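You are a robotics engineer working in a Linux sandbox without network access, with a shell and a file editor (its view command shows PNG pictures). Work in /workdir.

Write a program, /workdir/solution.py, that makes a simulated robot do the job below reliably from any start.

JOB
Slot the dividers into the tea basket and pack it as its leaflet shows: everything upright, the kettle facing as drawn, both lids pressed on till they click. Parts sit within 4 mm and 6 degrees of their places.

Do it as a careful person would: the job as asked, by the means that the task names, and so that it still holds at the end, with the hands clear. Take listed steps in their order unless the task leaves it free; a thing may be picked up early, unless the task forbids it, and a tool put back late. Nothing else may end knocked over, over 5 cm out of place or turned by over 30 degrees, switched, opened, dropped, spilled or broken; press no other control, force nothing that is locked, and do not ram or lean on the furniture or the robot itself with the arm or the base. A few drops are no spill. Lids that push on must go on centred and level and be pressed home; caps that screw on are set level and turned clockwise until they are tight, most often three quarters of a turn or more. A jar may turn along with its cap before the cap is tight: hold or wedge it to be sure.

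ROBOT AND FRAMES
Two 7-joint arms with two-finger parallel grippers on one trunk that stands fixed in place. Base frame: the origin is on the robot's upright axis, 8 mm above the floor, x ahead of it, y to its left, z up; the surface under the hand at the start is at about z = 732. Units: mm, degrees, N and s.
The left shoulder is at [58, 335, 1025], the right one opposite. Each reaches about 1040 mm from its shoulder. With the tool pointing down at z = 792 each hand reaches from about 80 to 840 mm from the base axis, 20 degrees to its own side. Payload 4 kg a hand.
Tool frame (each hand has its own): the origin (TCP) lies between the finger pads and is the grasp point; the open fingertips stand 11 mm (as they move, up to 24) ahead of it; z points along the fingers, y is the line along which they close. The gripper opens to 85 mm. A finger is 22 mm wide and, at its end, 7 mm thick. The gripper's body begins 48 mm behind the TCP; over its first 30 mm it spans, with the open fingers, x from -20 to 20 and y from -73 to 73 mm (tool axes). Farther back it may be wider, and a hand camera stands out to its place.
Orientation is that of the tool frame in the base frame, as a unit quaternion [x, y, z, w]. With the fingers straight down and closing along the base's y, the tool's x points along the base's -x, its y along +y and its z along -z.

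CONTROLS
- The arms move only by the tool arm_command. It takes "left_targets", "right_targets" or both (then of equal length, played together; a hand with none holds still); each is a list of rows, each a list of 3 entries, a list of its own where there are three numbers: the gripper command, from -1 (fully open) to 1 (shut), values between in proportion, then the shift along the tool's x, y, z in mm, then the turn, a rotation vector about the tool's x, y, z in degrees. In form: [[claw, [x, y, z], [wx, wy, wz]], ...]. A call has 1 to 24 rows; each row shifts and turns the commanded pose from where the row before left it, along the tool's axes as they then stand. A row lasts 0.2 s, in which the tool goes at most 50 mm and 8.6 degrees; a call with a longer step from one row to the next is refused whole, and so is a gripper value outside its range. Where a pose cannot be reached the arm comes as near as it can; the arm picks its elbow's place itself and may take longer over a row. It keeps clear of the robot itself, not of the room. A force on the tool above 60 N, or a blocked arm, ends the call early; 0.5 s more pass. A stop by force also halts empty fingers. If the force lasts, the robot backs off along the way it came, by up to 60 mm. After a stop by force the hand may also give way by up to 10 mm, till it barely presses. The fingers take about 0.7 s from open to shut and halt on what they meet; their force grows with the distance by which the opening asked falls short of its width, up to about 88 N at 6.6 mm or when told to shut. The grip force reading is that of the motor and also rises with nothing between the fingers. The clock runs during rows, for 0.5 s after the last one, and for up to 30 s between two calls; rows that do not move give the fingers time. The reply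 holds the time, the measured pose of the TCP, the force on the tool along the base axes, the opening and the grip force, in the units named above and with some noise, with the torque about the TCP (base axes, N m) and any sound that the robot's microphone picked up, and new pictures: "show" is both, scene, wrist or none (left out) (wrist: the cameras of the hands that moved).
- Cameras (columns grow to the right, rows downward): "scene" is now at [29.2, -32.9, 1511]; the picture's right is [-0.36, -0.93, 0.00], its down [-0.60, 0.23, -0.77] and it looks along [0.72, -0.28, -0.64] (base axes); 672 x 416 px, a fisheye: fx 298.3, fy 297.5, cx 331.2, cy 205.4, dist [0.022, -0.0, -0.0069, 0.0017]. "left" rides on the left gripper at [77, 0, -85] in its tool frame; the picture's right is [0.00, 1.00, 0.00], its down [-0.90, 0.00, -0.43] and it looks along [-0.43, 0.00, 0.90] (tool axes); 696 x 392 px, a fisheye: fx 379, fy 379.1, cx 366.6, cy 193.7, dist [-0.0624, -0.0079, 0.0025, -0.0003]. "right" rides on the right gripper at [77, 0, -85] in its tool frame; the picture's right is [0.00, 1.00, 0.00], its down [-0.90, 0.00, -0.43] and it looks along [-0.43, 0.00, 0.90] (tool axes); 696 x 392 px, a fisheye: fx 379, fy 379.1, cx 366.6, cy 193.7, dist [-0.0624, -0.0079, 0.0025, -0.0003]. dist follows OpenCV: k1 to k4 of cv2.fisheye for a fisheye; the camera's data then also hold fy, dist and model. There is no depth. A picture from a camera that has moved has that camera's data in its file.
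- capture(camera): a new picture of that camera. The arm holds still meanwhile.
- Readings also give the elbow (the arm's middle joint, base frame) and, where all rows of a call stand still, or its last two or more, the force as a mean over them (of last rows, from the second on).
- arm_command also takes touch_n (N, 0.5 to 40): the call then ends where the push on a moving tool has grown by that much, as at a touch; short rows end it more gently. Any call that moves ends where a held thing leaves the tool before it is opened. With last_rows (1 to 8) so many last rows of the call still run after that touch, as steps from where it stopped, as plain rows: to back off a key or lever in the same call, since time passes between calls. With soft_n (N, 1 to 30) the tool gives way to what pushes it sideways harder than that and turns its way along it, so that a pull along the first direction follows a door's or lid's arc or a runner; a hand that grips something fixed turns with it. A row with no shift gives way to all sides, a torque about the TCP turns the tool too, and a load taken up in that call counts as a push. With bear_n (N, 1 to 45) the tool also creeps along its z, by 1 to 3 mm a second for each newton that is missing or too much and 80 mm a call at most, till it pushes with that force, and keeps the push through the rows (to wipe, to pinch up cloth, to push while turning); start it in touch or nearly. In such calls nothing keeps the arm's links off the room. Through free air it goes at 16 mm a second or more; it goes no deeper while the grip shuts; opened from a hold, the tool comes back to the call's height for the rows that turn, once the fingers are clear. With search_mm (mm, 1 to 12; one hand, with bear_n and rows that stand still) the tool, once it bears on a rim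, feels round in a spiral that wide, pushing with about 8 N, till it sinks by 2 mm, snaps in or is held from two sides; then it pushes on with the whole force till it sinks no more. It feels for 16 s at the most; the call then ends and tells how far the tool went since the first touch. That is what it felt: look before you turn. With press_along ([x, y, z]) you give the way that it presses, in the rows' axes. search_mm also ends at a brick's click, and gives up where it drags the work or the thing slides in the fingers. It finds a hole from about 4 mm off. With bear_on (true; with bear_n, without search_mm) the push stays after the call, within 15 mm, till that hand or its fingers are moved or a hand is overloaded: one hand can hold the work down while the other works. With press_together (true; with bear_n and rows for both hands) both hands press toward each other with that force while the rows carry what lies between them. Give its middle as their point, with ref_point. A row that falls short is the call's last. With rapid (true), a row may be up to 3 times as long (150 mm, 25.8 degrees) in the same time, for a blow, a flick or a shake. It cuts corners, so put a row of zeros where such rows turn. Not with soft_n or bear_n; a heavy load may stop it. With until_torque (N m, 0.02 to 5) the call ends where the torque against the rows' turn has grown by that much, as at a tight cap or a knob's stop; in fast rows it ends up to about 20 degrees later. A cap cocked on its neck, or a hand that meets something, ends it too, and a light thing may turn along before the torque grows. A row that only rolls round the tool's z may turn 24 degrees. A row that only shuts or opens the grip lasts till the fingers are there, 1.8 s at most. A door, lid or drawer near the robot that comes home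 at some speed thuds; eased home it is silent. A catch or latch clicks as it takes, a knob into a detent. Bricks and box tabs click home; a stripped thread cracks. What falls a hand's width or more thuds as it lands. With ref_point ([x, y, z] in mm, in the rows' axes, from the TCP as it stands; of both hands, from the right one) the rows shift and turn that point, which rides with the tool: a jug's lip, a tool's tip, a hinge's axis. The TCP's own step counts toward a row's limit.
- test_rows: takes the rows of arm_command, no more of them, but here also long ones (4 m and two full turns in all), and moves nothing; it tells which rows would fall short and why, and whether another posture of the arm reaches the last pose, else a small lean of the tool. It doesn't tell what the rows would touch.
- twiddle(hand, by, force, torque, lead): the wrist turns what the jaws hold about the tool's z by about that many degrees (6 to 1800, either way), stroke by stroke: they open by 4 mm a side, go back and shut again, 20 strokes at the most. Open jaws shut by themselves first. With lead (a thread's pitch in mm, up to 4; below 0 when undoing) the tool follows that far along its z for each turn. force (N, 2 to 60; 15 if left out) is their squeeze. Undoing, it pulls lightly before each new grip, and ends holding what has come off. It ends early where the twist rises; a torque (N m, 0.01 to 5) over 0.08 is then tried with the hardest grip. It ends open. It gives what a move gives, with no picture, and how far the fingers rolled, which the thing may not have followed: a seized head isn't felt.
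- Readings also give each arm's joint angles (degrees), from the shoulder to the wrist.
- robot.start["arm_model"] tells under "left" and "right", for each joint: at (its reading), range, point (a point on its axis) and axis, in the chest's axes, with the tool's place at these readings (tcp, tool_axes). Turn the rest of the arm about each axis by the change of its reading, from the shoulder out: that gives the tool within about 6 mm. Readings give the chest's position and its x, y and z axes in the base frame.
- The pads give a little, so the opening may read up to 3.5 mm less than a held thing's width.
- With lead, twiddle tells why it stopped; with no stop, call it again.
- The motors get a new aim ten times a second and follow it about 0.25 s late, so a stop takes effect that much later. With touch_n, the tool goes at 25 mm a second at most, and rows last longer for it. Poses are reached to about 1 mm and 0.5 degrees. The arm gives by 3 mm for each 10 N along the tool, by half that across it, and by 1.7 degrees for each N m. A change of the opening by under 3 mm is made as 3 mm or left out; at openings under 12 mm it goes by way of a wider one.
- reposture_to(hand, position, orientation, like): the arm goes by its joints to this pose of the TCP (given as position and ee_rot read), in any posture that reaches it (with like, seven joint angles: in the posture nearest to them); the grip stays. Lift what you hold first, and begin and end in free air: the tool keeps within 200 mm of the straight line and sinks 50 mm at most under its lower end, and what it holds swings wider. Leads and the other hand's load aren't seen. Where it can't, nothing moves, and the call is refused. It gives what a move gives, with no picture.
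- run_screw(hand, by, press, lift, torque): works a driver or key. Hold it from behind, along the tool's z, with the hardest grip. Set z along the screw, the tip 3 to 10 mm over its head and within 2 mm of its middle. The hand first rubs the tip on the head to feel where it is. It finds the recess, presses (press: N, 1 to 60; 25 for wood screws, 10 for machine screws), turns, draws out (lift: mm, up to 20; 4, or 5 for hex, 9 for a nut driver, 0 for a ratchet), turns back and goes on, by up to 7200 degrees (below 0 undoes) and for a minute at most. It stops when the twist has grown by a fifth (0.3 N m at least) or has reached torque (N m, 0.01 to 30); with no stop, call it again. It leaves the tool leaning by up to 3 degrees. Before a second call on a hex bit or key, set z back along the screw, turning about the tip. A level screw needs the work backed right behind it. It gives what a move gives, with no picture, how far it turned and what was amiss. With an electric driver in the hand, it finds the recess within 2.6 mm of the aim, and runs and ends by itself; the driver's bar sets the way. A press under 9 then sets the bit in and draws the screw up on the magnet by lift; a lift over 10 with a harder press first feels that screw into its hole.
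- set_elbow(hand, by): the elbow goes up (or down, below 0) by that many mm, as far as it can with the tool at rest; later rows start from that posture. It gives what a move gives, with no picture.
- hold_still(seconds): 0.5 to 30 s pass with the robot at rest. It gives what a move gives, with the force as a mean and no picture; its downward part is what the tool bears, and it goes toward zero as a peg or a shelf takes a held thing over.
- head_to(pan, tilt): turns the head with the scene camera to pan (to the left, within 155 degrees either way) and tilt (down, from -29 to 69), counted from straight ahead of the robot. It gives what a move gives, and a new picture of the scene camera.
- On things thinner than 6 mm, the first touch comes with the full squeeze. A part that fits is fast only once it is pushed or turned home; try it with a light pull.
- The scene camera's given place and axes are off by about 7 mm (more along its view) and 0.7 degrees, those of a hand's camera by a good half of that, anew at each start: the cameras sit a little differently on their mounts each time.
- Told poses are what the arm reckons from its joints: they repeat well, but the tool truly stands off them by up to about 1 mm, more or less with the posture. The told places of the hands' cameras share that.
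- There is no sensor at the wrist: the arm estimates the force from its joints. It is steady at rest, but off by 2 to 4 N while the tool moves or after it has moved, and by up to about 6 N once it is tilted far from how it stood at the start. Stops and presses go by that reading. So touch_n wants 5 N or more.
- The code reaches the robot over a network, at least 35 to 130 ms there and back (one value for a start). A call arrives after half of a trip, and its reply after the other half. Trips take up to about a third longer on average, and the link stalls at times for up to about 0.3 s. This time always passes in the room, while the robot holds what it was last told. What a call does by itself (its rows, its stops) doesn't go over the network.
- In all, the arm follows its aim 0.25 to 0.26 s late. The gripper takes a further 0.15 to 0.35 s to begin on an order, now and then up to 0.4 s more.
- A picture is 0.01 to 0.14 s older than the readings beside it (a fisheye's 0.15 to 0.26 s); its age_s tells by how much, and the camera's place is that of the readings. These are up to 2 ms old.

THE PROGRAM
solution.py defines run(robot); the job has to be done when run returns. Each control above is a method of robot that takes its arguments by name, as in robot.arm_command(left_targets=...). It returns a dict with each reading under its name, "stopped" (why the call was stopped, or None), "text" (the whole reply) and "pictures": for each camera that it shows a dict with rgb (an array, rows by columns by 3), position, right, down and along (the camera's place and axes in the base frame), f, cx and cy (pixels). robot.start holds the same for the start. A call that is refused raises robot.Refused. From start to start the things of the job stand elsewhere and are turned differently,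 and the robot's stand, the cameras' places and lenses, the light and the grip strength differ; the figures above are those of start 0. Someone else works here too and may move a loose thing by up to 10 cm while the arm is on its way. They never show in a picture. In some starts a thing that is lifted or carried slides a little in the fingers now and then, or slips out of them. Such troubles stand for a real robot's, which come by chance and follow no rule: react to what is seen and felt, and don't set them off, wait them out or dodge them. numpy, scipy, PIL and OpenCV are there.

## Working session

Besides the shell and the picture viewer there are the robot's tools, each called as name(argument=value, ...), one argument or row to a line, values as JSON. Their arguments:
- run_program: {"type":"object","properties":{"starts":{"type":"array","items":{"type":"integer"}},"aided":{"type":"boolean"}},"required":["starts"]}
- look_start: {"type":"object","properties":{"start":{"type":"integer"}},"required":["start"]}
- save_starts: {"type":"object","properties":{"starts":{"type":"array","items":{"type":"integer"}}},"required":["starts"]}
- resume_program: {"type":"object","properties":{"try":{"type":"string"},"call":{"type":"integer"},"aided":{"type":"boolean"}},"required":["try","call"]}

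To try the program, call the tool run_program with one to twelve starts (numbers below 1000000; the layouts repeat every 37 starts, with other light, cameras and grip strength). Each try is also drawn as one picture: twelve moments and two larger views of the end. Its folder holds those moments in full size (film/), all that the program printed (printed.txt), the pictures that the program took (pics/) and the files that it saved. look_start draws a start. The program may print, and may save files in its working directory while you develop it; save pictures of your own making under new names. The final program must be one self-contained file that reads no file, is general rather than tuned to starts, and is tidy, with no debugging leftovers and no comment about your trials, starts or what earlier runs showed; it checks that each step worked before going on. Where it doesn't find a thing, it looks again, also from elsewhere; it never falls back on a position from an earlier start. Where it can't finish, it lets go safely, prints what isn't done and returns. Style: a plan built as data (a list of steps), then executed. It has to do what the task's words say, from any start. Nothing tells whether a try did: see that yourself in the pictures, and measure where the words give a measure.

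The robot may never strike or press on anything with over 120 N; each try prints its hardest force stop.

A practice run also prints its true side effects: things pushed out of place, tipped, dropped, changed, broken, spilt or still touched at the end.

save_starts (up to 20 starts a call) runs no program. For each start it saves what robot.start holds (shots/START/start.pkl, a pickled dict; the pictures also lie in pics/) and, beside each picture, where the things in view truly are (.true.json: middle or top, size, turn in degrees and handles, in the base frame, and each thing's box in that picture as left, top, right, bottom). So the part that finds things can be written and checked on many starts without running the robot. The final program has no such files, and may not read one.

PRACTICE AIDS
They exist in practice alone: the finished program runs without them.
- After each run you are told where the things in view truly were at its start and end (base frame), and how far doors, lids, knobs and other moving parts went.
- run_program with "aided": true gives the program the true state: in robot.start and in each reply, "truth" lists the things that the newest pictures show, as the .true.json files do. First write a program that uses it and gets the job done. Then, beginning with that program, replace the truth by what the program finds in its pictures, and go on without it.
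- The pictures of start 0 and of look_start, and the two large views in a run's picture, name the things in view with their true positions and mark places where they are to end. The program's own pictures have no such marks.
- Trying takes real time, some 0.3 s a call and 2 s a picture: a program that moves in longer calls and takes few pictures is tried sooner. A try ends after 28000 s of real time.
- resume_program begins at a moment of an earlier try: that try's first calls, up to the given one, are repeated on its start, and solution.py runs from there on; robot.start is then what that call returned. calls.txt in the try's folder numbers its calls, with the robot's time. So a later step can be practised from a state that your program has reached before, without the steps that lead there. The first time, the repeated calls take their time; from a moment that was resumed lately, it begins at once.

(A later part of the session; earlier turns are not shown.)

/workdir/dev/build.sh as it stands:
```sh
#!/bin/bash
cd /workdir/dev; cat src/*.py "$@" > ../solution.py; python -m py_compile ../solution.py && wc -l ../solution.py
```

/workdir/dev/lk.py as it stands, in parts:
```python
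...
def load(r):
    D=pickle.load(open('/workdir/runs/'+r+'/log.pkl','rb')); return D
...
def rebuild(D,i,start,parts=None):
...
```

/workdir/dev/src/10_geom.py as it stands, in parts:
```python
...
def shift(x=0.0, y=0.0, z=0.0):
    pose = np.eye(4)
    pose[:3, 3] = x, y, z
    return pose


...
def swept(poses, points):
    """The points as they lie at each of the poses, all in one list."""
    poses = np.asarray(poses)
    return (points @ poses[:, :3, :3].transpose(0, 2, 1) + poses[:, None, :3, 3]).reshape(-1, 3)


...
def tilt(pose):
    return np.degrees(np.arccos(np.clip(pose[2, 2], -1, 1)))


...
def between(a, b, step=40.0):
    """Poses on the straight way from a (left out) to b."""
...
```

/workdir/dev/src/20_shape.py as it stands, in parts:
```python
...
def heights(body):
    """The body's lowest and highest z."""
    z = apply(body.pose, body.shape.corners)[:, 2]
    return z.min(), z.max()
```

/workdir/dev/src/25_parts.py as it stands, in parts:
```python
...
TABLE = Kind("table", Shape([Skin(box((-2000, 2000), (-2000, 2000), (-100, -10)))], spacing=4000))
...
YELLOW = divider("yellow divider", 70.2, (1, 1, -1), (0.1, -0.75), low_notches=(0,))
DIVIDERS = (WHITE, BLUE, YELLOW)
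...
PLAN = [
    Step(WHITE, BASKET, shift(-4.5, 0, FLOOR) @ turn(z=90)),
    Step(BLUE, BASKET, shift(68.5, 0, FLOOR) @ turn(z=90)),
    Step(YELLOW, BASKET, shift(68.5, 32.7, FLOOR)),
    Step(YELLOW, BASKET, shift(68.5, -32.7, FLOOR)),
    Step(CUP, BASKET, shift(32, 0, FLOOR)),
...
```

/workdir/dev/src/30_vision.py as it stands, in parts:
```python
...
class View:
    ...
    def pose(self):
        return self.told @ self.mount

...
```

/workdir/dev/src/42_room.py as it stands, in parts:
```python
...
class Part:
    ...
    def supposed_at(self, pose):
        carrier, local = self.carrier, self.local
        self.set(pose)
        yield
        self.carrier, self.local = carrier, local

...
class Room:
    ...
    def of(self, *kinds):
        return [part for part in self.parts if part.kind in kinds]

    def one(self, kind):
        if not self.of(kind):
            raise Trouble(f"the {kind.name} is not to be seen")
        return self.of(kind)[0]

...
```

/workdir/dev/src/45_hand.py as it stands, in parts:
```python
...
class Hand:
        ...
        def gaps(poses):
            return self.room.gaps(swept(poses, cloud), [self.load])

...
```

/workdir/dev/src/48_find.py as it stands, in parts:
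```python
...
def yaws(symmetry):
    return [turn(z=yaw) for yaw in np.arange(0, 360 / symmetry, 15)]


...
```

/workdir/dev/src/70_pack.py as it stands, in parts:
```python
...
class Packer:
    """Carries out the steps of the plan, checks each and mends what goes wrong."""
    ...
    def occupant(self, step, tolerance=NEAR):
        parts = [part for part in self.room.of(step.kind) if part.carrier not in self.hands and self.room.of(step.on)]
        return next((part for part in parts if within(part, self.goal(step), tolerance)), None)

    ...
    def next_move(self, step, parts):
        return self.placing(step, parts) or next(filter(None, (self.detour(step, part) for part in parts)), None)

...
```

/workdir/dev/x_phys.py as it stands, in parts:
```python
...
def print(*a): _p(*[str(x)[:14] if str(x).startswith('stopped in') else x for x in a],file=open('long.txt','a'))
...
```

```bash
cd /workdir/dev; cat ../runs/035_start1/printed.txt | tail -20; cat x_res.py | head -60; cat mkres.py; cat > t.py <<'E'
from lk import *
D=load('035_start1'); room,h=rebuild(D,4,1)
P=Packer.__new__(Packer); P.room=room; P.hands=room.hands
for q in room.of(YELLOW): print(q.fallen, tilt(q.pose), q.pose[:3,3].round(), q.carrier)
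p=[p for p in room.of(YELLOW) if p.fallen][0]
step=PLAN[3]
for way in (shift(*distance * yaw[:3, 0]) for distance in (20, 40) for yaw in yaws(1)[::3]):
    passed = swept(between(p.pose, way @ p.pose, 10), p.shape.cloud)
    with p.supposed_at(way @ p.pose):
        g=room.gaps(passed + [0, 0, 3], [p]).min()
        m=P.next_move(step,[p])
    print(way[:3,3].round(), round(g,1), m and m.cost)
E
OMP_NUM_THREADS=1 python t.py
```

```text
Setback: there is no way to move the yellow divider.
Setback: there is no way to move the yellow divider.
Setback: there is no way to move the yellow divider.
Setback: there is no way to move the yellow divider.
Setback: there is no way to move the yellow divider.
Setback: there is no way to move the yellow divider.
Setback: there is no way to move the yellow divider.
Setback: there is no way to move the yellow divider.
Setback: there is no way to move the yellow divider.
Setback: there is no way to move the yellow divider.
Stopped: there is no way to move the yellow divider.
Not done: yellow divider, cup, cup, sugar tub, pink lid, tissue pack, glass, glass, kettle, kettle lid.
calls 184 t718 c17 there is no way to move the yellow divider; c34 there is no way to move the yellow divider; c53 there is no way to move the yellow divider; c70 there is no way to move the yellow divider; c89 there is no way to move the yellow divider; c106 there is no way to move the yellow divider; c125 there is no way to move the yellow divider; c142 there is no way to move the yellow divider; c161 there is no way to move the yellow divider; c178 there is no way to move the yellow divider 10


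_STATE={'parts': [("robot's trunk", [[1.0, 0.0, 0.0, 0.0], [0.0, 1.0, 0.0, 0.0], [0.0, 0.0, 1.0, 0.0], [0.0, 0.0, 0.0, 1.0]]), ('wall', [[0.21636854158880942, 0.9763117607663614, -1.3801959312766644e-07, 613.1332174561327], [-0.9763117607663125, 0.2163685415888431, 3.1542033545965656e-07, -557.0630791639962], [3.378116811697995e-07, 6.650311401620841e-08, 0.9999999999999409, 750.8888493455764], [0.0, 0.0, 0.0, 1.0]]), ('basket', [[0.23774105024067843, 0.9713285710975718, -9.084803779512168e-08, 547.2093171857954], [-0.9713285710974011, 0.23774105024069078, 5.781680802003167e-07, 26.524785851304188], [5.831894831129369e-07, -4.921099186358054e-08, 0.9999999999998288, 750.888650456279], [0.0, 0.0, 0.0, 1.0]]), ('basket floor', [[0.23774105024067843, 0.9713285710975718, -9.084803779512168e-08, 547.2093171857954], [-0.9713285710974011, 0.23774105024069078, 5.781680802003167e-07, 26.524785851304216], [5.831894831129369e-07, -4.921099186358054e-08, 0.9999999999998288, 750.888650456279], [0.0, 0.0, 0.0, 1.0]]), ('board', [[0.2332652750597021, 0.9724131382551913, -1.0996702068726358e-07, 510.04867301618873], [-0.9724131382551371, 0.23326527505972589, 3.2626162886520354e-07, 32.34527748707608], [3.4291258174515975e-07, 3.0827867092750303e-08, 0.9999999999999408, 750.888650456279], [0.0, 0.0, 0.0, 1.0]]), ('table', [[0.2332652750597021, 0.9724131382551913, -1.0996702068726358e-07, 510.04867301618873], [-0.9724131382551371, 0.23326527505972589, 3.2626162886520354e-07, 32.34527748707608], [3.4291258174515975e-07, 3.0827867092750303e-08, 0.9999999999999408, 750.888650456279], [0.0, 0.0, 0.0, 1.0]]), ('leaflet', [[0.3105275771270922, 0.950564371225625, -1.0197231861608049e-07, 762.0758435912014], [-0.9505643712255679, 0.3105275771271089, 3.2884805358199926e-07, -88.72015060169406], [3.4425646031584875e-07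, -5.185136393721874e-09, 0.9999999999999408, 740.8887258209268], [0.0, 0.0, 0.0, 1.0]]), ('glass', [[0.20382545230340915, 0.9790072446071636, 1.0976106982617775e-09, 700.2854585631572], [-0.9790072446071636, 0.20382545230340912, 2.639136622060929e-10, -292.44352398263374], [3.465240187380993e-11, -1.1283611447479207e-09, 1.0, 750.8888028646179], [0.0, 0.0, 0.0, 1.0]]), ('cup', [[0.21581372182466865, 0.9764345536041716, -8.625112150781142e-08, 610.3596924149434], [-0.9764345536041744, 0.21581372182467104, 1.9579332399730094e-08, -230.7911007271603], [3.7732112223856414e-08, 7.999308673664247e-08, 0.9999999999999962, 750.8888043076489], [0.0, 0.0, 0.0, 1.0]]), ('pink lid', [[0.21336294022702323, 0.9769730066576268, 1.9306712074600055e-07, 472.178709734903], [-0.976973006657642, 0.21336294022700145, 1.274639705067083e-07, -326.75199197963906], [8.333548996909602e-08, -2.1581745294080596e-07, 0.9999999999999732, 750.8888102690415], [0.0, 0.0, 0.0, 1.0]]), ('cup', [[0.2586585716864864, 0.9659688107248109, -4.025370220354827e-08, 612.384776542708], [-0.9659688107248074, 0.2586585716864889, 8.613550141146406e-08, -342.1157815264067], [9.361617296372005e-08, 1.6604135083419773e-08, 0.9999999999999957, 750.8888044178582], [0.0, 0.0, 0.0, 1.0]]), ('kettle lid', [[0.22827986645373052, 0.97359555389851, -9.59095417581556e-07, 364.63368547940854], [-0.9735955538988303, 0.22827986645303164, -7.853122226115328e-07, 214.13379716732106], [-5.456343145143756e-07, 1.1130420036162054e-06, 0.9999999999992317, 750.88884242905], [0.0, 0.0, 0.0, 1.0]]), ('glass', [[0.2844355279413587, 0.9586951707632205, -2.4753541615081834e-10, 689.4773374141499], [-0.9586951707632209, 0.2844355279413586, -1.6653968621748123e-10, -169.63965585772928], [-8.925292541553223e-11, 2.8468081212819017e-10, 1.0000000000000002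, 750.8888028473481], [0.0, 0.0, 0.0, 1.0]]), ('sugar tub', [[0.4009075480453868, 0.916118517398395, 5.3745032274288266e-08, 441.0215628797426], [-0.9161185173983966, 0.4009075480453872, 4.4747743716520435e-09, -209.03318207267634], [-1.744736545914346e-08, -5.1030790079451e-08, 0.9999999999999988, 750.888803986434], [0.0, 0.0, 0.0, 1.0]]), ('kettle', [[0.2350664412566744, 0.9719793044066866, 1.2741517029019827e-07, 530.166923743933], [-0.9719793044066827, 0.23506644125664816, 1.9163346502393535e-07, 271.6124989108877], [1.56312731403864e-07, -1.6889150523769307e-07, 0.9999999999999736, 750.8888142698678], [0.0, 0.0, 0.0, 1.0]]), ('tissue pack', [[0.9677129984064241, 0.25205466215733596, 6.237225751122131e-10, 381.08372339977825], [-0.2520546621573362, 0.9677129984064239, 3.9440160722317915e-09, -8.037742889728179], [3.9052314545177003e-10, -3.973887798831216e-09, 1.0000000000000002, 750.8888029063824], [0.0, 0.0, 0.0, 1.0]]), ('yellow divider', [[-0.23916649387839428, -0.9709785724751638, -9.169656531276758e-08, 595.5559041750718], [0.9709785724749931, -0.23916649387840697, 5.780341121798825e-07, -32.13930386886856], [-5.831894831129368e-07, 4.9210991863580553e-08, 0.9999999999998285, 754.8886887955586], [0.0, 0.0, 0.0, 1.0]]), ('white divider', [[0.9713275409213958, -0.23774525914849498, -9.085054308188717e-08, 546.1397118422962], [0.23774525914850728, 0.9713275409212249, 5.781676865369335e-07, 30.961817743090204], [-4.921099186358047e-08, -5.831894831129367e-07, 0.9999999999998285, 754.8886478319256], [0.0, 0.0, 0.0, 1.0]]), ('divider stand', [[0.9725275218054739, -0.23278792780319094, 0.0, 424.4865779655484], [0.23278792780319094, 0.9725275218054739, 0.0, 383.3227848745227], [0.0, 0.0, 1.0, 750.8885259950767], [0.0, 0.0, 0.0, 1.0]]), ('blue divider', [[-0.9712850799587336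, 0.23791866982132262, -9.095376390862792e-08, 562.7477331580036], [-0.23791866982133497, -0.9712850799585628, 5.781514574612757e-07, -40.19296195315937], [4.921099186358047e-08, 5.831894831129369e-07, 0.9999999999998285, 754.8886904047581], [0.0, 0.0, 0.0, 1.0]]), ('yellow divider', [[-0.9609626255206463, -8.661522572498379e-08, -0.2766782108378942, 410.696674033318], [-0.2766782108379065, 2.0248564310318453e-07, 0.9609626255206251, 457.1342211869506], [-2.7210629319699982e-08, 0.9999999999999757, -2.1854568090824943e-07, 742.5394094196643], [0.0, 0.0, 0.0, 1.0]])], 'mounts': {'left': [[0.9999862038005349, -0.002724454639672209, -0.00449105282882781, -1.0625286144209207], [0.002748504695367014, 0.9999818704412575, 0.005357659073127558, -0.1186585395282124], [0.004476374708902149, -0.0053699288375814395, 0.999975562668281, -1.367882030623078], [0.0, 0.0, 0.0, 1.0]], 'right': [[0.999896604997364, -0.0012654534795746007, 0.014324033727825184, -3.4146963378749127], [0.0013760995727555264, 0.999969274436166, -0.007717287967488949, 1.1995778130152648], [-0.014313827744901158, 0.007736201335172232, 0.9998676240003928, 4.603843344272577], [0.0, 0.0, 0.0, 1.0]]}, 'focus': [404.4310904455174, 477.67048880522856, 741.401563659331], 'steps': 4}
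def _gb(self):
    room=self.room; room.parts=[]; K={k.name:k for k in list(globals().values()) if isinstance(k,Kind)}
    for n,p in _STATE['parts']: room.add(K[n],np.array(p))
    b=room.one(BASKET)
    for p in room.parts:
        if p is not b and (np.abs((inv(b.pose)@p.pose)[:2,3])<(140,97)).all() and p.kind in (BASKET_FLOOR,*PACKED): p.set(p.pose,b)
    for h in room.hands: h.mount[:]=_STATE['mounts'][h.name]; h.choose_home(middle(b)+[0,0,50]); h.claw=1-min(h.gap,85)/42.5
    self.ready=True; _P[0].focus=np.array(_STATE['focus']); _P[0].recover()
Surveyor.get_bearings=_gb
_work=Packer.work
Packer.work=lambda s,plan:_work(s,plan[:_STATE['steps']])
"""mkres.py RUN CALL : writes x_res.py = harness that restores the room as believed at that call (for resume_program)"""
from lk import *
D=load(sys.argv[1]); c=int(sys.argv[2]); i=next(i for i,e in enumerate(D['log']) if e['call']>=c); e=D['log'][i]
cam=e['tool']@CAMERA; focus=(cam@shift(z=300))[:3,3]
open('x_res.py','w').write('''

_STATE=%r
def _gb(self):
    room=self.room; room.parts=[]; K={k.name:k for k in list(globals().values()) if isinstance(k,Kind)}
    for n,p in _STATE['parts']: room.add(K[n],np.array(p))
    b=room.one(BASKET)
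    for p in room.parts:
        if p is not b and (np.abs((inv(b.pose)@p.pose)[:2,3])<(140,97)).all() and p.kind in (BASKET_FLOOR,*PACKED): p.set(p.pose,b)
    for h in room.hands: h.mount[:]=_STATE['mounts'][h.name]; h.choose_home(middle(b)+[0,0,50]); h.claw=1-min(h.gap,85)/42.5
    self.ready=True; _P[0].focus=np.array(_STATE['focus']); _P[0].recover()
Surveyor.get_bearings=_gb
_work=Packer.work
Packer.work=lambda s,plan:_work(s,plan[:_STATE['steps']])
'''%dict(parts=[(n,p.tolist()) for n,p,h in e['parts'] if not h],mounts={k:m.tolist() for k,m in D['mounts'].items()},focus=focus.tolist(),steps=int(sys.argv[3])))
False 3.3569702303508693e-05 [596. -29. 755.] None
True 90.00001252174515 [411. 457. 743.] None
[20.  0.  0.] -1.4 None
[14. 14.  0.] 3.0 9.935416393508618
[ 0. 20.  0.] 3.0 7.162723480358445
[-14.  14.   0.] 3.0 7.31123038386147
[-20.   0.   0.] 3.0 None
[-14. -14.   0.] -3.7 None
[ -0. -20.   0.] -4.1 None
[ 14. -14.   0.] -4.1 None
[40.  0.  0.] -3.7 None
[28. 28.  0.] 3.0 7.0161376590432525
[ 0. 40.  0.] 3.0 6.729831746546146
[-28.  28.   0.] 3.0 6.64196748545029
[-40.   0.   0.] 3.0 12.144304061038122
[-28. -28.   0.] -4.1 None
[ -0. -40.   0.] -4.1 None
[ 28. -28.   0.] -4.1 None
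```

```bash
cd /workdir/dev; cat src/60_choose.py; grep -n "no way" src/*
```

```text
# ---------------------------------------------------------------- choosing grasps

# A move ends on a carrier, or in the other hand's move that takes the part over, or else on the board.
Move = namedtuple("Move", "cost hand part grasp goal carrier takeover", defaults=[None, None])

RELEASE = 8
AWKWARD, TOO_HARD = 9, 45


def opening(width, play):
    return round(min(max(width + play, 15), 85))


def tightness(room, part, tool, width, play=RELEASE):
    """How closely the gripper passes other things on its way in and out; infinite where it would touch."""
    backs = np.linspace(0, HOVER, 4)
    points = np.vstack([swept([tool @ shift(z=-back) for back in backs], gripper(opening(width, play)).cloud),
                        swept([shift(z=back) @ tool for back in backs], gripper(round(width)).cloud)])
    gaps = room.gaps(points, [part])
    rolls_aside = [other.kind.symmetry == ROUND and other.fallen for other in room.parts]
    gaps = np.where(rolls_aside, np.maximum(gaps, 2.5 + gaps / 6), gaps)
    return np.sum(6 / gaps - 6 / FAR) if gaps.min() > 1.2 else np.inf


def efforts(room, part, tool, width, rise=85):
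    """What it costs each hand to take or leave a part with the tool at this pose, and to hold it so far above."""
    lean = 180 - tilt(tool)
    cost = (lean / 35) ** 2 + tightness(room, part, tool, width) if lean < 67 else np.inf
    if cost == np.inf:
        return [cost] * len(room.hands)
    poses = (shift(z=rise) @ tool, tool, tool @ shift(z=-HOVER))
    return [cost + hand.strain(*poses) + max(-hand.side * tool[1, 3] - 60, 0) / 30
            + 4 * sum(max(difference(tool, setback)) < 25 for setback in hand.setbacks)
            if hand.load in (None, part) else np.inf for hand in room.hands]


def best_move(room, part, holds, goals):
    """The easiest way to bring a part to one of the goals in one grasp, or None."""
    best, limit, turns = None, TOO_HARD, alike(part.kind)
    ends = [goal @ spin for goal in goals for spin in turns]
    for hold in sorted(holds, key=lambda hold: hold.cost):
        if hold.cost >= limit or not ends:
            break
        takes = np.array([efforts(room, part, part.pose @ spin @ hold.pose, hold.width, HOVER) for spin in turns])
        if hold.cost + takes.min() >= limit:
            continue
        leaves = np.array([efforts(room, part, end @ hold.pose, hold.width) for end in ends])
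        twists = np.array([[difference(part.pose @ spin, end)[1] for end in ends] for spin in turns])
        costs = hold.cost + takes[:, None] + leaves + twists[..., None] / 300
        i, j, k = np.unravel_index(costs.argmin(), costs.shape)
        if costs[i, j, k] < limit:
            limit = costs[i, j, k]
            best = Move(limit, room.hands[k], part, hold._replace(pose=turns[i] @ hold.pose), ends[j] @ inv(turns[i]))
    return best


def best_landing(room, hand, goals):
    """The easiest way to bring a hand's load to one of the goals, or None."""
    part = hand.load
    moves = [Move(efforts(room, part, end @ inv(part.local), hand.grasp.width)[room.hands.index(hand)]
                  + difference(part.pose, end)[1] / 300, hand, part, hand.grasp, end)
             for end in (goal @ spin for goal in goals for spin in alike(part.kind))]
    return min((move for move in moves if move.cost < TOO_HARD), key=lambda move: move.cost, default=None)


def offerings(side, give, take):
    """Poses of a part in which the hand on this side can hold it by one grasp while the other one takes it."""
    giving, taking = give.pose[:3, 2], take.pose[:3, 2]
    taker = apply(inv(give.pose) @ take.pose, gripper(opening(take.width, 20)).cloud)
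    apart = difference(give.pose @ shift(z=-100), take.pose @ shift(z=-100))[0]
    if abs(giving @ taking) > 0.75 or apart < 185 or gripper(opening(give.width, RELEASE)).distance(taker).min() < 15:
        return []
    attitude, left, up = np.eye(4), side * unit(taking - giving), -unit(giving + taking)
    attitude[:3, :3] = np.cross(left, up), left, up
    return [shift(x, 0, 960) @ attitude @ shift(*-(give.pose + take.pose)[:3, 3] / 2) for x in (480, 560)]


def best_handover(room, part, goals):
    """A move that passes a divider to the other hand, which takes it for a goal or else by its edges; or None."""
    def spun(holds):
        return [hold._replace(pose=spin @ hold.pose) for hold in holds for spin in alike(part.kind)]

    if part.carrier in room.hands:
        lifts = [(0, part.carrier, part.carrier.grasp)]
    else:
        lifts = [(cost + hold.cost, hand, hold) for hold in spun(part.kind.side_grasps) for cost, hand
                 in zip(efforts(room, part, part.pose @ hold.pose, hold.width, HOVER), room.hands)]
    landings = [(cost + hold.cost, hand, hold) for hold in spun(part.kind.top_grasps) for goal in goals
                for cost, hand in zip(efforts(room, part, goal @ hold.pose, hold.width), room.hands)]
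    landings += [(AWKWARD + min(cost for cost, lander, _ in landings if lander is not hand), hand, hold)
                 for hold in spun(part.kind.side_grasps) if hold.sink for hand in room.hands]
    best, limit = None, 1.5 * TOO_HARD
    for (lifting, giver, give), (landing, taker, take) in itertools.product(lifts, landings):
        for pose in offerings(giver.side, give, take) if giver is not taker and lifting + landing < limit else ():
            cost = lifting + landing + giver.strain(pose @ give.pose) + taker.strain(pose @ take.pose)
            if cost < limit:
                best, limit = Move(cost, giver, part, give, pose, takeover=Move(0, taker, part, take, pose)), cost
    return best


def best_touch(room, part, x, gap):
    """The hand and the tool's pose that most easily set the fingertips on a part's top, x from its middle."""
    top = shift(*middle(part)[:2], heights(part)[1]) @ turn(z=heading(part.pose))
    tools = [top @ hold.pose for hold in grasps([(x, 0, 10)], gap, range(0, 360, 45))]
    costs = np.array([efforts(room, part, tool, gap, 0) for tool in tools])
    if costs.min() > TOO_HARD:
        raise Trouble(f"the top of the {part.kind.name} is out of reach")
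    i, k = np.unravel_index(costs.argmin(), costs.shape)
    return room.hands[k], tools[i]


def free_spots(room, part, count=4):
    """Places on the board with much room about them, the ones near the part preferred."""
    board = room.one(BOARD).pose
    others = np.vstack([apply(other.pose, other.shape.cloud[::3]) for other in room.screening(part)])[:, :2]
    spots = [board @ shift(x, y) for x in range(-380, 381, 20) for y in range(-120, 121, 20)]
    spaces = np.array([np.linalg.norm(others - spot[:2, 3], axis=1).min() for spot in spots])
    merits = np.minimum(spaces, 110) - np.array([difference(spot, part.pose)[0] for spot in spots]) / 10
    chosen = []
    for i in np.argsort(-merits):
        if spaces[i] > 45 and len(chosen) < count and all(difference(spots[i], spot)[0] > 70 for spot in chosen):
            chosen.append(spots[i])
    return chosen


def has_room(room, part, pose):
    return room.gaps(apply(pose, part.shape.cloud), [part, *room.of(*SUPPORTS)]).min() > 12


def stands(room, part):
    """Poses in which a part can stand on a free spot."""
    poses = [spot @ yaw for spot in free_spots(room, part) for yaw in yaws(part.kind.symmetry)[::2]]
    return [pose for pose in poses if has_room(room, part, pose)]


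def beds(room, part):
    """Poses in which a part can lie on a free spot, first those where a slanting hand takes it most easily."""
    def effort(bed):
        tools = [bed @ shift(z=40) @ turn(y=225) @ turn(z=roll) for roll in (0, 180)]
        return min(min(efforts(room, part, tool, 55, HOVER)) for tool in tools)

    places = [spot @ yaw for spot in free_spots(room, part) for yaw in yaws(1)[::2] if part.kind.rests]
    poses = [laid(part.shape, bed @ turn(z=-np.degrees(np.arctan2(rest[1, 2], rest[0, 2]))) @ rest, bed[:3, 3])
             for bed in sorted(places, key=effort)[:12] for rest in part.kind.rests]
    return [pose for pose in poses if has_room(room, part, pose)]


def cheapest(room, parts, goals):
    """The easiest way to bring one of the parts, held or not, to one of the goals; or None."""
    moves = [best_landing(room, part.carrier, goals) if part.carrier in room.hands
             else best_move(room, part, part.kind.side_grasps if part.fallen else part.kind.top_grasps, goals)
             for part in parts]
    return min(filter(None, moves), key=lambda move: move.cost, default=None)


def standing_up(room, part):
    """The easiest way to stand a part on a free spot, or a divider where it came from; or None."""
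    return cheapest(room, [part], [part.origin] if part.kind in DIVIDERS else stands(room, part))


def preparing(room, part, poses, sequel):
    """A move of a part to one of the poses after which sequel() gives an easy move; or None."""
    best, least = None, np.inf
    for pose in poses:
        move = cheapest(room, [part], [pose]) if least > 1.2 * AWKWARD else None
        with part.supposed_at(pose):
            then = move and sequel()
        if then and move.cost + then.cost < least:
            best, least = move, move.cost + then.cost
    return best


src/70_pack.py:80:            raise Trouble(f"there is no way to move the {step.kind.name}")
```

```bash
cd /workdir/dev; cat x_run.py; cat lk.py; tail -30 ../runs/035_start1/long.txt | cut -c1-200
```

```text
import pickle as _pk, time as _tm, traceback as _tb
_MOT=[]; _LOG=[]; _EV=[]; _CALLS=[0]; _T0=_tm.time(); _TRUTH=[None]; _PICS=[0]; _P=[None]; _SHORT=[]
def _ps(p): return '(%.1f %.1f %.1f y%.1f t%.1f)'%(*p[:3,3],heading(p),tilt(p))
def _log(*a): print('c%d'%_CALLS[0],*a,file=open('long.txt','a'))
class _Spy:
    def __init__(s,r): s.r=r
    def __getattr__(s,n):
        a=getattr(s.r,n)
        if n not in('capture','head_to','arm_command','hold_still','reposture_to'): return a
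        def f(**k):
            r=a(**k); _CALLS[0]+=1
            if n in('arm_command','reposture_to'): _MOT.append((_CALLS[0],n,k,{x:r[x] for x in r if x.split('_')[0] in('left','right')},r.get('stopped'),r.get('time_s')))
            if n in('capture','head_to'): _TRUTH[0]=r.get('truth'); s.pic=r['pictures']
            if r.get('stopped') and 'as much as was asked' not in r['stopped'] or r.get('heard'): _log('   !',r.get('stopped'),r.get('heard'))
            return r
        return f
def _snap(room): return [(p.kind.name,p.pose,p.carrier in room.hands) for p in room.parts]
_look=Hand.look
def _look2(self):
    l0=self.load.local if self.load else None
    v=_look(self); v.index=len(_LOG); p=self.robot.pic[self.name]
    _LOG.append(dict(hand=self.name,picture=dict(p,rgb=None),png=cv2.imencode('.jpg',p['rgb'][...,::-1],[1,98,cv2.IMWRITE_JPEG_SAMPLING_FACTOR,0x111111])[1],tool=self.pose,gap=self.gap,mount=self.mount.copy(),truth=_TRUTH[0],call=_CALLS[0],angles=self.angles,parts=_snap(self.room)))
    return v
Hand.look=_look2
_refit_load=refit_load
def refit_load(hand,view,room):
    l0=hand.load.pose; m0=middle(hand.load); _refit_load(hand,view,room); l=hand.load.pose
    _log('   load',view.index,'m%.2f'%match(hand.load,[view]),'gap %.1f grip %.0f'%(hand.gap,hand.grip),*(('SLID',np.round((middle(hand.load)-m0)@hand.pose[:3,:3],1),np.round(rotation_vector(l@inv(l0))@hand.pose[:3,:3],1)) if np.abs(l-l0).max()>1e-6 else ()))
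_refit=refit
def refit(part,views,room):
    p0=part.pose; ok=_refit(part,views,room)
    _log('   refit',part.kind.name,[v.index for v in views][:4],ok,'m%.2f'%match(part,views,room.screening(part)),'d%.1f/%.1f'%difference(p0,part.pose),_ps(part.local) if part.carrier else '')
    return ok
def _wrap(c,n,pre=None,post=None):
    g=getattr(c,n)
    def f(self,*a,**k):
        if pre: pre(self,*a,**k)
        try: r=g(self,*a,**k)
        except Trouble as e:
            if not hasattr(e,'seen'): e.seen=1; _log('TROUBLE',n,e); _SHORT.append('c%d %s'%(_CALLS[0],str(e)[:60]))
            raise
        if post: post(self,r,*a,**k)
        return r
    setattr(c,n,f)
_wrap(Packer,'advance',lambda s,st:_log('STEP',st.kind.name,'t%d'%(_tm.time()-_T0)))
_wrap(Packer,'grip',lambda s,m:_log(' pick',m.hand.name,'cost %.1f'%m.cost,_ps(m.part.pose),'tool',_ps(m.part.pose@m.grasp.pose),'->',_ps(m.goal@m.grasp.pose)),lambda s,r,m:_log('   gap %.1f grip %.0f'%(m.hand.gap,m.hand.grip)))
_wrap(Packer,'lower',None,lambda s,r,h,c,p,sh:_log('   down',c.kind.name,np.round((h.load.pose-c.pose@p)[:3,3],1),'F',np.round(h.force)))
_wrap(Packer,'touch',None,lambda s,r,p,*a:_log('   touch',p.kind.name,r[0].name,'%.1f'%r[1]))
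_wrap(Hand,'press',None,lambda s,r:_log('   pressed',s.clicked,np.round(s.force)))
_wrap(Hand,'slide',None,lambda s,r,g,touch=None:r and _log('   slide stop',np.round((s.pose-g)[:3,3],1),np.round(s.force)))
_wrap(Packer,'hand_over',lambda s,p,g:(_log('HANDOVER'),_SHORT.append('c%d handover'%_CALLS[0])))
_wrap(Packer,'inspect',lambda s,h:_log('INSPECT'))
_wrap(Packer,'recover',lambda s:_log('RECOVER'))
_wrap(Surveyor,'get_bearings',None,lambda s,r:_log('BEARINGS',[k.name for k in s.room.missing()],'t%d'%(_tm.time()-_T0)))
_wrap(Surveyor,'search_everywhere',lambda s:(_log('EVERYWHERE',[k.name for k in s.room.missing()]),_SHORT.append('c%d everywhere'%_CALLS[0])))
_wrap(Surveyor,'examine',None,lambda s,r,f:_log('  examine',f.kind.name,'%.2f'%f.score,_ps(f.pose),r,len(_LOG)-1))
_wrap(Room,'add',None,lambda s,r,k,p,c=None:_log('  add',k.name,_ps(p)))
_wrap(Packer,'__init__',lambda s,r:_P.__setitem__(0,s))
_seek=seek
def seek(kind,poses,views,room,**k):
    F=_seek(kind,poses,views,room,**k)
    if F: _log('   seek',kind.name,len(poses),*['%.2f'%f.score for f in F])
    return F
_run=run
def run(robot):
    try: _run(_Spy(robot))
    except Exception: _log(_tb.format_exc()); print(_tb.format_exc()[-400:])
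    finally:
        _pk.dump((robot.start['arm_model'],_MOT),open('mot.pkl','wb'))
        _pk.dump(dict(log=_LOG,parts=_snap(_P[0].room),mounts={h.name:h.mount for h in _P[0].hands},truth=robot.start.get('truth')),open('log.pkl','wb'))
        print('calls',_CALLS[0],'t%d'%(_tm.time()-_T0),'; '.join([x for x in _SHORT if 'dropped' not in x][:14]),len(_SHORT))
"""lk.py run kind idx... : overlay of the believed pose of the nearest part of that kind"""
from dbg import *
setup(globals())
def load(r):
    D=pickle.load(open('/workdir/runs/'+r+'/log.pkl','rb')); return D
def view(D,i):
    e=D['log'][i]; return mkview(e,D['mounts'][e['hand']].copy())
def truth(D,i,kind): return [t for t in D['log'][i]['truth'] or [] if NAMES.get(t['name'])==kind]
def believed(D,i,kind):
    e=D['log'][i]; c=[(n,p,h) for n,p,h in e['parts'] if n==kind]
    return min(c,key=lambda x:np.linalg.norm(x[1][:3,3]-e['tool'][:3,3]))[1]
class FakeRobot:
    Refused=RuntimeError
    def __init__(s,start): s.start=pickle.load(open('/workdir/shots/%d/start.pkl'%(55 if start%37==18 else start%37),'rb'))
def rebuild(D,i,start,parts=None):
    e=D['log'][i]; room=Room(); H={n:Hand(FakeRobot(start),n,room) for n in('left','right')}; room.parts=[]
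    for h in H.values():
        h.pose=e['tool'] if h.name==e['hand'] else h.home; P=h.arm.postures(h.pose)
        h.angles=e['angles'] if 'angles' in e and h.name==e['hand'] else P[np.argmax(np.minimum(h.margin(P) if room.parts else h.arm.slack(P),5))]
        h.at_rest=h.arm.skeleton(h.arm.postures(h.home)[:1])[0]
    h=H[e['hand']]; h.gap=e['gap']
    for n,p,held in parts or e['parts']: room.add(KINDS[n],p,h if held else None)
    return room,h
def explain(h,goal,n=14):
    room=h.room; cloud=h.cloud(); gaps=lambda poses: room.gaps(swept(poses,cloud),[h.load])
    e=gaps([h.pose,goal]); wanted=np.minimum(.7*e,e-4)
    print(h.name,ps(h.pose),h.angles.round(),'margin',h.margin(h.angles[None]),'->',ps(goal),[(round(s,1),p.round()) for s,p in h.postures(goal)][:2])
    hang=max(-(cloud@p[2,:3]).min() for p in(h.pose,goal)); R=list(h.routes(goal,room.skyline(h.pose[:3,3],goal[:3,3])+hang+25))
    for stops in R[::len(R)//n+1]:
        t=h.arm.track(stops); g=gaps(h.arm.forward(t)[0])
        print(' ',len(stops),['%s %.0f<%.0f'%(p.kind.name,x,w) for p,x,w in zip(room.parts,g,wanted) if x<w],h.arm.slack(t).min().round(),room.arm_room(h,t).min().round())
if __name__=='__main__':
    D=load(sys.argv[1]); kind=sys.argv[2]; ims=[]
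    for i in map(int,sys.argv[3:]):
        v=view(D,i); p=believed(D,i,kind); b=Body(KINDS[kind].shape,p); c=middle(b)
        t=min(truth(D,i,kind),key=lambda t:np.linalg.norm(t['centre']-c),default=None)
        print(i,ps(p),c.round(1),t and (t['centre'],t['yaw'],t['tilt']))
        ims.append(label(overlay(v,[b],others=v.screens,size=440),str(i)))
    cv2.imwrite('/workdir/v/a.png',montage(ims,3,1))
c106 STEP yellow divider t568
c106 TROUBLE advance there is no way to move the yellow divider
c106 RECOVER
c125    refit basket [18, 19, 20] True m0.68 d1.0/0.2 
c125    refit kettle lid [18, 19, 20] True m0.34 d0.5/0.0 
c125    refit kettle [18, 19, 20] True m0.59 d0.5/0.1 
c125    refit yellow divider [18, 19, 20] True m0.70 d0.6/0.1 
c125 STEP yellow divider t595
c125 TROUBLE advance there is no way to move the yellow divider
c125 RECOVER
c142    refit basket [21, 22, 23] True m0.70 d1.3/0.2 
c142    refit kettle lid [21, 22, 23] True m0.32 d0.7/0.1 
c142    refit kettle [21, 22, 23] True m0.57 d0.5/0.2 
c142    refit yellow divider [21, 22, 23] True m0.67 d0.6/0.1 
c142 STEP yellow divider t619
c142 TROUBLE advance there is no way to move the yellow divider
c142 RECOVER
c161    refit basket [24, 25, 26] True m0.66 d1.6/0.2 
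c161    refit kettle lid [24, 25, 26] True m0.33 d0.9/0.0 
c161    refit kettle [24, 25, 26] True m0.59 d0.5/0.2 
c161    refit yellow divider [24, 25, 26] True m0.70 d0.7/0.1 
c161 STEP yellow divider t648
c161 TROUBLE advance there is no way to move the yellow divider
c161 RECOVER
c178    refit basket [27, 28, 29] True m0.68 d0.9/0.1 
c178    refit kettle lid [27, 28, 29] True m0.34 d0.5/0.2 
c178    refit kettle [27, 28, 29] True m0.60 d0.4/0.1 
c178    refit yellow divider [27, 28, 29] True m0.70 d0.7/0.0 
c178 STEP yellow divider t706
c178 TROUBLE advance there is no way to move the yellow divider
```

```bash
cd /workdir/dev; cat src/42_room.py; diff <(sed -n '/def drag_clear/,/return False/p' ../runs/035_start1/solution.py) <(sed -n '/def drag_clear/,/return False/p' src/70_pack.py); ./build.sh x_run.py x_res.py; diff ../solution.py ../runs/035_start1/solution.py | cut -c1-160
```

```text
# ---------------------------------------------------------------- the room

FAR = 25.0
CLOSEST_WALL = shift(y=-510, z=750) @ turn(z=-90)


class Part:
    """A thing in the room, found at origin. It rides with its carrier, if it has one."""

    def __init__(self, kind, pose, carrier=None):
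        self.kind, self.shape, self.origin = kind, kind.shape, pose
        self.set(pose, carrier)

    def set(self, pose, carrier=None):
        self.carrier = carrier
        self.local = pose if carrier is None else inv(carrier.pose) @ pose

    @contextlib.contextmanager
    def supposed_at(self, pose):
        carrier, local = self.carrier, self.local
        self.set(pose)
        yield
        self.carrier, self.local = carrier, local

    @property
    def pose(self):
        return self.local if self.carrier is None else self.carrier.pose @ self.local

    @property
    def fallen(self):
        return tilt(self.pose) > 35


class Room:
    """What is known to be where, and how many parts of each kind there should be."""

    def __init__(self):
        self.parts, self.hands = [Part(TRUNK, np.eye(4)), Part(WALL, CLOSEST_WALL)], []
        self.expected = Counter(step.kind for step in PLAN) - Counter(step.makes for step in PLAN)

    def add(self, kind, pose, carrier=None):
        self.parts.append(Part(kind, pose, carrier))
        return self.parts[-1]

    def of(self, *kinds):
        return [part for part in self.parts if part.kind in kinds]

    def one(self, kind):
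        if not self.of(kind):
            raise Trouble(f"the {kind.name} is not to be seen")
        return self.of(kind)[0]

    def missing(self):
        return [kind for kind in PACKED if len(self.of(kind)) < self.expected[kind]]

    def join(self, step):
        """From now on treat this step's lid and its vessel as one part."""
        vessel = self.one(step.on)
        self.parts = [part for part in self.parts if part.kind not in (step.kind, step.on)]
        self.expected.update({step.kind: -1, step.on: -1, step.makes: 1})
        return self.add(step.makes, vessel.pose, vessel.carrier)

    def screening(self, *left_out):
        """The things at rest that may hide others."""
        left_out = [*left_out, *self.of(*SUPPORTS, WALL, TRUNK)]
        return [part for part in self.parts if part not in left_out and part.carrier not in self.hands]

    def skyline(self, start, end):
        """The top of the loose things that stand, or may have been moved, under the way between two points."""
        way = np.linspace(start[:2], end[:2], 20)
        loose = [part for part in self.screening() if part.kind in (BASKET, *PACKED) and part.carrier is None]
        return max((heights(part)[1] for part in loose
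                    if np.linalg.norm(way - middle(part)[:2], axis=1).min() < part.shape.radius + 150), default=0)

    def ground(self, point):
        """The height of the surface under a point."""
        below = [part for part in self.of(*SUPPORTS)
                 if (np.abs(apply(inv(part.pose), point)[:2]) < part.shape.corners.max(0)[:2]).all()]
        return max(heights(part)[1] for part in below)

    def gaps(self, points, left_out=()):
        """The distance of a set of points from each thing, up to FAR."""
        gaps, low, high = np.full(len(self.parts), FAR), points.min(0), points.max(0)
        for i, part in enumerate(self.parts):
            corners = apply(part.pose, part.shape.corners)
            start, end = corners.min(0) - FAR, corners.max(0) + FAR
            if part not in left_out and (start < high).all() and (end > low).all():
                near = points[points[:, 2] < end[2]]
                near = near[((near > start) & (near < end)).all(1)]
                gaps[i] = part.shape.distance(apply(inv(part.pose), near)).min(initial=FAR)
        return gaps

    def arm_room(self, hand, angles):
        """How far each posture keeps the arm off the wall, the leaflet, the trunk and the other, parked arm."""
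        points = hand.arm.skeleton(angles)
        room = np.linalg.norm(points[:, :, None] - hand.other.at_rest, axis=3).min((1, 2)) - 170
        for part in self.of(WALL, LEAFLET, TRUNK):
            gaps = part.shape.distance(apply(inv(part.pose), points[:, :4]))
            room = np.minimum(room, (gaps - [90, 60, 68, 50]).min(1))
        return room


2235 ../solution.py
1407c1407
<     At rest it keeps its height and tilt, unless several pictures speak against that.
---
>     It keeps its height and tilt unless several pictures speak against that.
1409,1410c1409,1410
<     others, held = room.screening(part), part.carrier in room.hands
<     axes, starts = (part.pose, part.carrier.swings()) if held else (np.eye(4), [part.pose])
---
>     others = room.screening(part)
>     axes, starts = (part.pose, part.carrier.swings()) if part.carrier in room.hands else (np.eye(4), [part.pose])
1412c1412
<     if held or score < SURE * part.kind.clarity:
---
>     if score < SURE * part.kind.clarity:
1419c1419
<         if (held or len(views) > 1) and loose_score > 1.1 * score + 0.1:
---
>         if len(views) > 1 and loose_score > 1.1 * score + 0.1:
```

```bash
cd /workdir/dev; cat > t.py <<'E'
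from lk import *
D=load('035_start1'); room,h=rebuild(D,len(D['log'])-1,1,D['parts'])
P=Packer.__new__(Packer); P.room=room; P.hands=room.hands
for st in PLAN[:4]: print(st.kind.name,P.occupant(st))
p=[p for p in room.of(YELLOW) if p.fallen][0]
print(heights(p), heights(room.one(TABLE)), p.kind in DIVIDERS)
for step in PLAN[2:4]:
  for way in list(shift(*distance * yaw[:3, 0]) for distance in (20, 40) for yaw in yaws(1)[::3])[:4]:
    passed = swept(between(p.pose, way @ p.pose, 10), p.shape.cloud)
    with p.supposed_at(way @ p.pose):
        g=room.gaps(passed + [0, 0, 3], [p]).min()
        m=P.next_move(step,[p])
    print(way[:3,3].round(), round(g,1), m and m.cost)
E
OMP_NUM_THREADS=1 python t.py; cat src/45_hand.py
```

```text
white divider <lk.Part object at 0x7f29b5a445f0>
blue divider <lk.Part object at 0x7f29b5b09eb0>
yellow divider <lk.Part object at 0x7f29b090c5d0>
yellow divider None
(np.float64(740.8893979371773), np.float64(744.1894112482184)) (np.float64(650.8879029753873), np.float64(740.8893979371773)) True
[20.  0.  0.] -2.0 None
[14. 14.  0.] 3.0 10.969271097157172
[ 0. 20.  0.] 3.0 7.202250129982084
[-14.  14.   0.] 3.0 7.379088178299603
[20.  0.  0.] -2.0 None
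[14. 14.  0.] 3.0 10.969271097157172
[ 0. 20.  0.] 3.0 7.202250129982084
[-14.  14.   0.] 3.0 7.379088178299603
# ---------------------------------------------------------------- motion

HOVER = 60
DRIFT = 10                      # how far the elbow may stray from its reckoned way in one row
LIGHT_GRIP = 1.8
LIGHT_SQUEEZES = (0.5, 0.7, 0.7, 0.8, 0.8, 0.9, 0.9, 1, 1, 1, 1.1, 1.1)
HARDEST_PRESS = 49


class Hand:
    """One arm with its gripper and camera. Its setbacks are the poses at which something went wrong."""

    def __init__(self, robot, name, room):
        start = robot.start
        chest = shift(*start["chest position"])
        chest[:3, :3] = np.transpose(start["chest axes"])
        self.robot, self.name, self.room = robot, name, room
        self.side = 1 if name == "left" else -1
        self.arm = Arm(start["arm_model"][name], chest)
        self.home = self.lookout = shift(370, 335 * self.side, 1070) @ turn(z=70 * self.side) @ DOWN
        self.mount, self.claw, self.parked = np.eye(4), -1.0, False
        self.grasp, self.clicked, self.aim, self.setbacks = None, False, None, []
        self.read(start)
        self.at_rest = self.arm.skeleton(self.angles[None])[0]
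        room.hands.append(self)

    def read(self, reply):
        self.pose = shift(*reply[self.name + "_position"])
        self.pose[:3, :3] = Rotation.from_quat(reply[self.name + "_ee_rot"]).as_matrix()
        self.angles = np.array(reply[self.name + "_joint angles"])
        self.gap = float(np.clip(reply[self.name + "_finger_gap"], 0, 85.4))
        self.force = np.array(reply[self.name + "_wrist_force"])
        self.grip = reply[self.name + "_finger_force"]
        self.clicked |= "snap" in str(reply.get("heard"))
        return reply

    @property
    def other(self):
        return next(hand for hand in self.room.hands if hand is not self)

    @property
    def load(self):
        return next((part for part in self.room.parts if part.carrier is self), None)

    @property
    def grips(self):
        return self.grip > 0.8 and self.gap > 1.6

    @contextlib.contextmanager
    def noting_setbacks(self):
        try:
            yield
        except Trouble:
            self.setbacks.append(self.aim)
            raise

    def cloud(self):
        """Points all over the gripper and its load, in the tool's frame."""
        cloud, load = gripper(round(self.gap)).cloud, self.load
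        return np.vstack([cloud, apply(load.local, load.shape.cloud)]) if load else cloud

    def swings(self):
        """Poses to which the load may have turned between the fingertips."""
        tips = self.pose @ shift(z=fingertip(self.gap))
        return [tips @ turn(y=angle) @ inv(tips) @ self.load.pose for angle in range(-30, 31, 5)]

    def order(self, control, **arguments):
        """Use one of the robot's controls; returns why it was stopped, if it was."""
        try:
            return self.read(getattr(self.robot, control)(**arguments))["stopped"]
        except self.robot.Refused as refusal:
            raise Trouble(f"the {self.name} arm refuses: {refusal}") from refusal

    def rows(self, rows, **options):
        return self.order("arm_command", **{self.name + "_targets": rows}, **options)

    def rest(self, count=1, **options):
        return self.rows([[self.claw, [0, 0, 0], [0, 0, 0]]] * count, **options)

    def set_gap(self, gap):
        self.claw = float(np.clip(1 - gap / 42.5, -1, 1))
        self.rest()

    def close_on(self, kind, width):
        """Shut the fingers on a thing; on a frail one by degrees, each time anew, till they just hold it."""
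        for squeeze in LIGHT_SQUEEZES if kind.frail else ():
            self.set_gap(width - squeeze)
            self.rest(2)
            if self.grip > LIGHT_GRIP:
                return
            self.set_gap(width + 5)
        self.set_gap(width - kind.squeeze)
        self.rest(2)

    def look(self):
        self.rest()
        view = View(self.robot.capture(camera=self.name)["pictures"][self.name], self.mount,
                    [Body(fingers(round(self.gap)), self.pose)])
        view.gap = self.gap
        if self.load:
            view.screens.append(Body(self.load.shape, self.load.pose))
        return view

    def play(self, path, **options):
        """Go through closely spaced poses; returns why the arm stopped early, if it did."""
        for first in range(0, len(path), 24):
            poses = np.array([self.pose, *path[first:first + 24]])
            steps = inv(poses[:-1]) @ poses[1:]
            stopped = self.rows([[self.claw, step[:3, 3].tolist(), rotation_vector(step).tolist()] for step in steps],
                                **options)
            if stopped:
                return stopped
        return None

    def margin(self, angles):
        """Above zero where a posture keeps off the joints' ends, the room and the other arm."""
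        return np.minimum(self.arm.slack(angles), self.room.arm_room(self, angles) / 3)

    def postures(self, pose):
        """The postures in which the arm can take a pose, as (how awkward it is, joint angles)."""
        postures = self.arm.postures(pose)
        margins = self.margin(postures) if len(postures) else []
        return [(12 / margin + rank / 3, postures[rank]) for rank, margin in enumerate(margins) if margin > 1.5]

    def postures_near(self, pose, angles, limit=np.inf):
        """The postures for a pose that differ from these angles by less than limit, the best first."""
        rated = [(strain, np.abs(posture - angles).max(), posture) for strain, posture in self.postures(pose)]
        return [posture for _, change, posture in sorted(rated, key=lambda r: r[0] + r[1] / 40) if change < limit]

    def strain(self, *poses):
        """How awkward the worst of these poses is for the arm; infinite if it can't be taken."""
        worst = 0
        for pose in poses:
            if worst < np.inf:
                worst = max(worst, min((strain for strain, _ in self.postures(pose)), default=np.inf))
        return worst

    def raised(self, angles, z):
        """A like posture with the tool at least this high, drawn toward the shoulder as far as its reach demands."""
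        pose = self.arm.forward(angles[None])[0][0]
        inward = unit((self.arm.shoulder - pose[:3, 3])[:2])
        poses = [shift(*inward * distance) @ at_height(pose, z) for distance in range(0, 200, 30) if z > pose[2, 3] + 6]
        return next((posture for pose in poses for posture in self.postures_near(pose, angles, 70)), angles)

    def routes(self, goal, lowest):
        """The stops of ways to a pose, as postures: first those that cross above the height lowest."""
        low = min(self.pose[2, 3], goal[2, 3])
        tiers = max(low, lowest) + np.array([0, 25, 60, 110, 180]), np.arange(low, lowest, 40)[::-1]
        hub = self.arm.postures(shift(450, 200 * self.side, 1050) @ DOWN)[0]
        ends = self.postures_near(goal, self.angles)[:3]
        for levels, by_hub in itertools.product(tiers, (False, True)):
            for end, z in itertools.product(ends, levels):
                up, over = self.raised(self.angles, z), self.raised(end, z)
                turning = [np.r_[hub[:6], stop[6]] for stop in (up, over) if by_hub]
                yield [self.angles, up, *turning, over, end]

    def way_to(self, goal):
        """The postures, one for each row, of the first route to a pose that is clear."""
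        cloud = self.cloud()

        def gaps(poses):
            return self.room.gaps(swept(poses, cloud), [self.load])

        ends = gaps([self.pose, goal])
        wanted = np.minimum(ends ** 2 / 36, ends - 3)
        hang = max(-(cloud @ pose[2, :3]).min() for pose in (self.pose, goal))
        across = np.linalg.norm((goal - self.pose)[:2, 3]) > 30
        lowest = self.room.skyline(self.pose[:3, 3], goal[:3, 3]) + hang + 25 if across else 0
        for stops in self.routes(goal, lowest):
            track = self.arm.track(stops)
            margins = self.margin(track)
            if margins.min() > min(margins[0], 1) - 1 and (gaps(self.arm.forward(track)[0]) > wanted).all():
                return track[2::2]
        raise Trouble(f"the {self.name} hand finds no clear way")

    def keeps_to(self, track, path):
        """For how many rows the arm, which picks its elbow's place itself, can be trusted to stay on a track."""
        angles = self.angles[None]
        for row, (planned, pose, least) in enumerate(zip(track, path, np.minimum(self.margin(track), 8) - 3)):
            before, (angles, miss) = angles, self.arm.approach(angles, pose, 3)
            strays = np.abs(angles - before).max() > 28 or np.abs(angles - planned).max() > 70 or miss[0] > 3
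            if strays or self.margin(angles)[0] < least or self.room.arm_room(self, angles)[0] < DRIFT * (row - 2):
                return row
        return len(track)

    def swing_elbow(self, angles):
        quaternion = Rotation.from_matrix(self.pose[:3, :3]).as_quat()
        self.order("reposture_to", hand=self.name, position=self.pose[:3, 3].tolist(),
                   orientation=quaternion.tolist(), like=angles.tolist())

    def go(self, goal, precise=True):
        """Travel to a pose, with the other arm out of the way."""
        if not self.other.parked:
            self.other.park()
        self.parked = False
        self.travel(goal)
        if precise:
            self.settle(goal)

    def travel(self, goal):
        easier = self.postures_near(self.pose, self.angles, 100)
        if easier and self.margin(self.angles[None])[0] < 0:
            self.swing_elbow(easier[0])
        track = self.way_to(goal)
        path = [*self.arm.forward(track)[0][:-1], goal]
        while path:
            count = max(self.keeps_to(track, path), 1)
            stopped = self.play(path[:count])
            if stopped:
                raise Trouble(f"the {self.name} hand was stopped: {stopped}")
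            planned, track, path = track[count - 1], track[count:], path[count:]
            if path and not self.keeps_to(track, path[:1]):
                self.swing_elbow(planned)

    def look_at(self, point, distance, yaw, pitch=22):
        """A picture of a point; the hand leans toward its shoulder if it can't get there otherwise."""
        hinge = unit(np.cross([0, 0, 1], self.arm.shoulder - point))
        for lean, farther in itertools.product((0, 12, 24, 36), (0, 50)):
            pose = (shift(*point) @ turn(*lean * hinge) @ turn(z=yaw) @ turn(y=180 - pitch)
                    @ shift(z=-distance - farther) @ inv(CAMERA))
            if self.strain(pose) < 4 and self.room.gaps(apply(pose, self.cloud()), [self.load]).min() > 20:
                self.go(pose, precise=False)
                return self.look()
        return None

    def choose_home(self, work):
        """Park from now on well away from this point but watching it, in a way that is easy for the arm."""
        def cost(home):
            lookout = facing(home, work)
            nearness = 380 - np.linalg.norm(lookout[:2, 3] - work[:2])
            return self.strain(home, lookout) + max(nearness, 0) / 60 + max(-nearness, 0) / 300

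        self.home = min((shift(x, y * self.side, 1070) @ turn(z=yaw * self.side) @ DOWN
                         for x in (370, 310, 250, 200) for y in (335, 395, 455) for yaw in (200, 230, 260)), key=cost)
        self.lookout, self.parked = facing(self.home, work), False

    def park(self):
        self.travel(self.home if self.load else self.lookout)
        self.stay()

    def stay(self):
        """Let the other arm work around this one as it stands."""
        self.parked, self.at_rest = True, self.arm.skeleton(self.angles[None])[0]

    def settle(self, goal):
        """Make up for what a move has left."""
        for _ in range(2):
            distance, angle = difference(self.pose, goal)
            if distance > 0.6 or angle > 0.3:
                self.play(between(self.pose, goal))

    def slide(self, goal, touch=None):
        """Move straight to a pose nearby; returns why the hand stopped short, if it did."""
        step = max(difference(self.pose, goal)[0] / 23, 4 if touch else 20)
        return self.play(between(self.pose, goal, step), **({"touch_n": touch} if touch else {}))

    def back_out(self):
        """Draw the empty fingers back and open them, even if the robot halts as the thing stays behind."""
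        goal = self.pose @ shift(z=-HOVER)
        if "left the tool" in str(self.slide(goal)):
            self.slide(goal)
        self.set_gap(85)

    def withdraw(self):
        """Back away from the work: upward with a load, else along the opened fingers."""
        low = self.pose[2, 3] < self.home[2, 3] - 90
        if self.load and low:
            self.slide(shift(z=HOVER) @ self.pose)
        elif low:
            self.set_gap(self.gap + 8)
            self.back_out()
        elif not self.load:
            self.set_gap(85)

    def press(self):
        """Push straight down, step by step, till something clicks or the push is spent; then ease off."""
        start, pushed = self.pose, np.zeros(6)
        for _ in range(20):
            way = (self.pose - start)[:3, 3]
            if self.clicked or self.force[2] > HARDEST_PRESS or way[2] < -7:
                break
            step = np.r_[np.r_[-0.8 * way[:2], -2.5] @ self.pose[:3, :3], rotation_vector(inv(self.pose) @ start) / 2]
            if self.rows([[self.claw, step[:3].tolist(), step[3:].tolist()]]):
                return
            pushed += step
        back = (np.r_[(self.pose - start)[:3, 3] @ self.pose[:3, :3], 0, 0, 0] - pushed) / 4
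        self.rows([[self.claw, back[:3].tolist(), back[3:].tolist()]] * 4)
```

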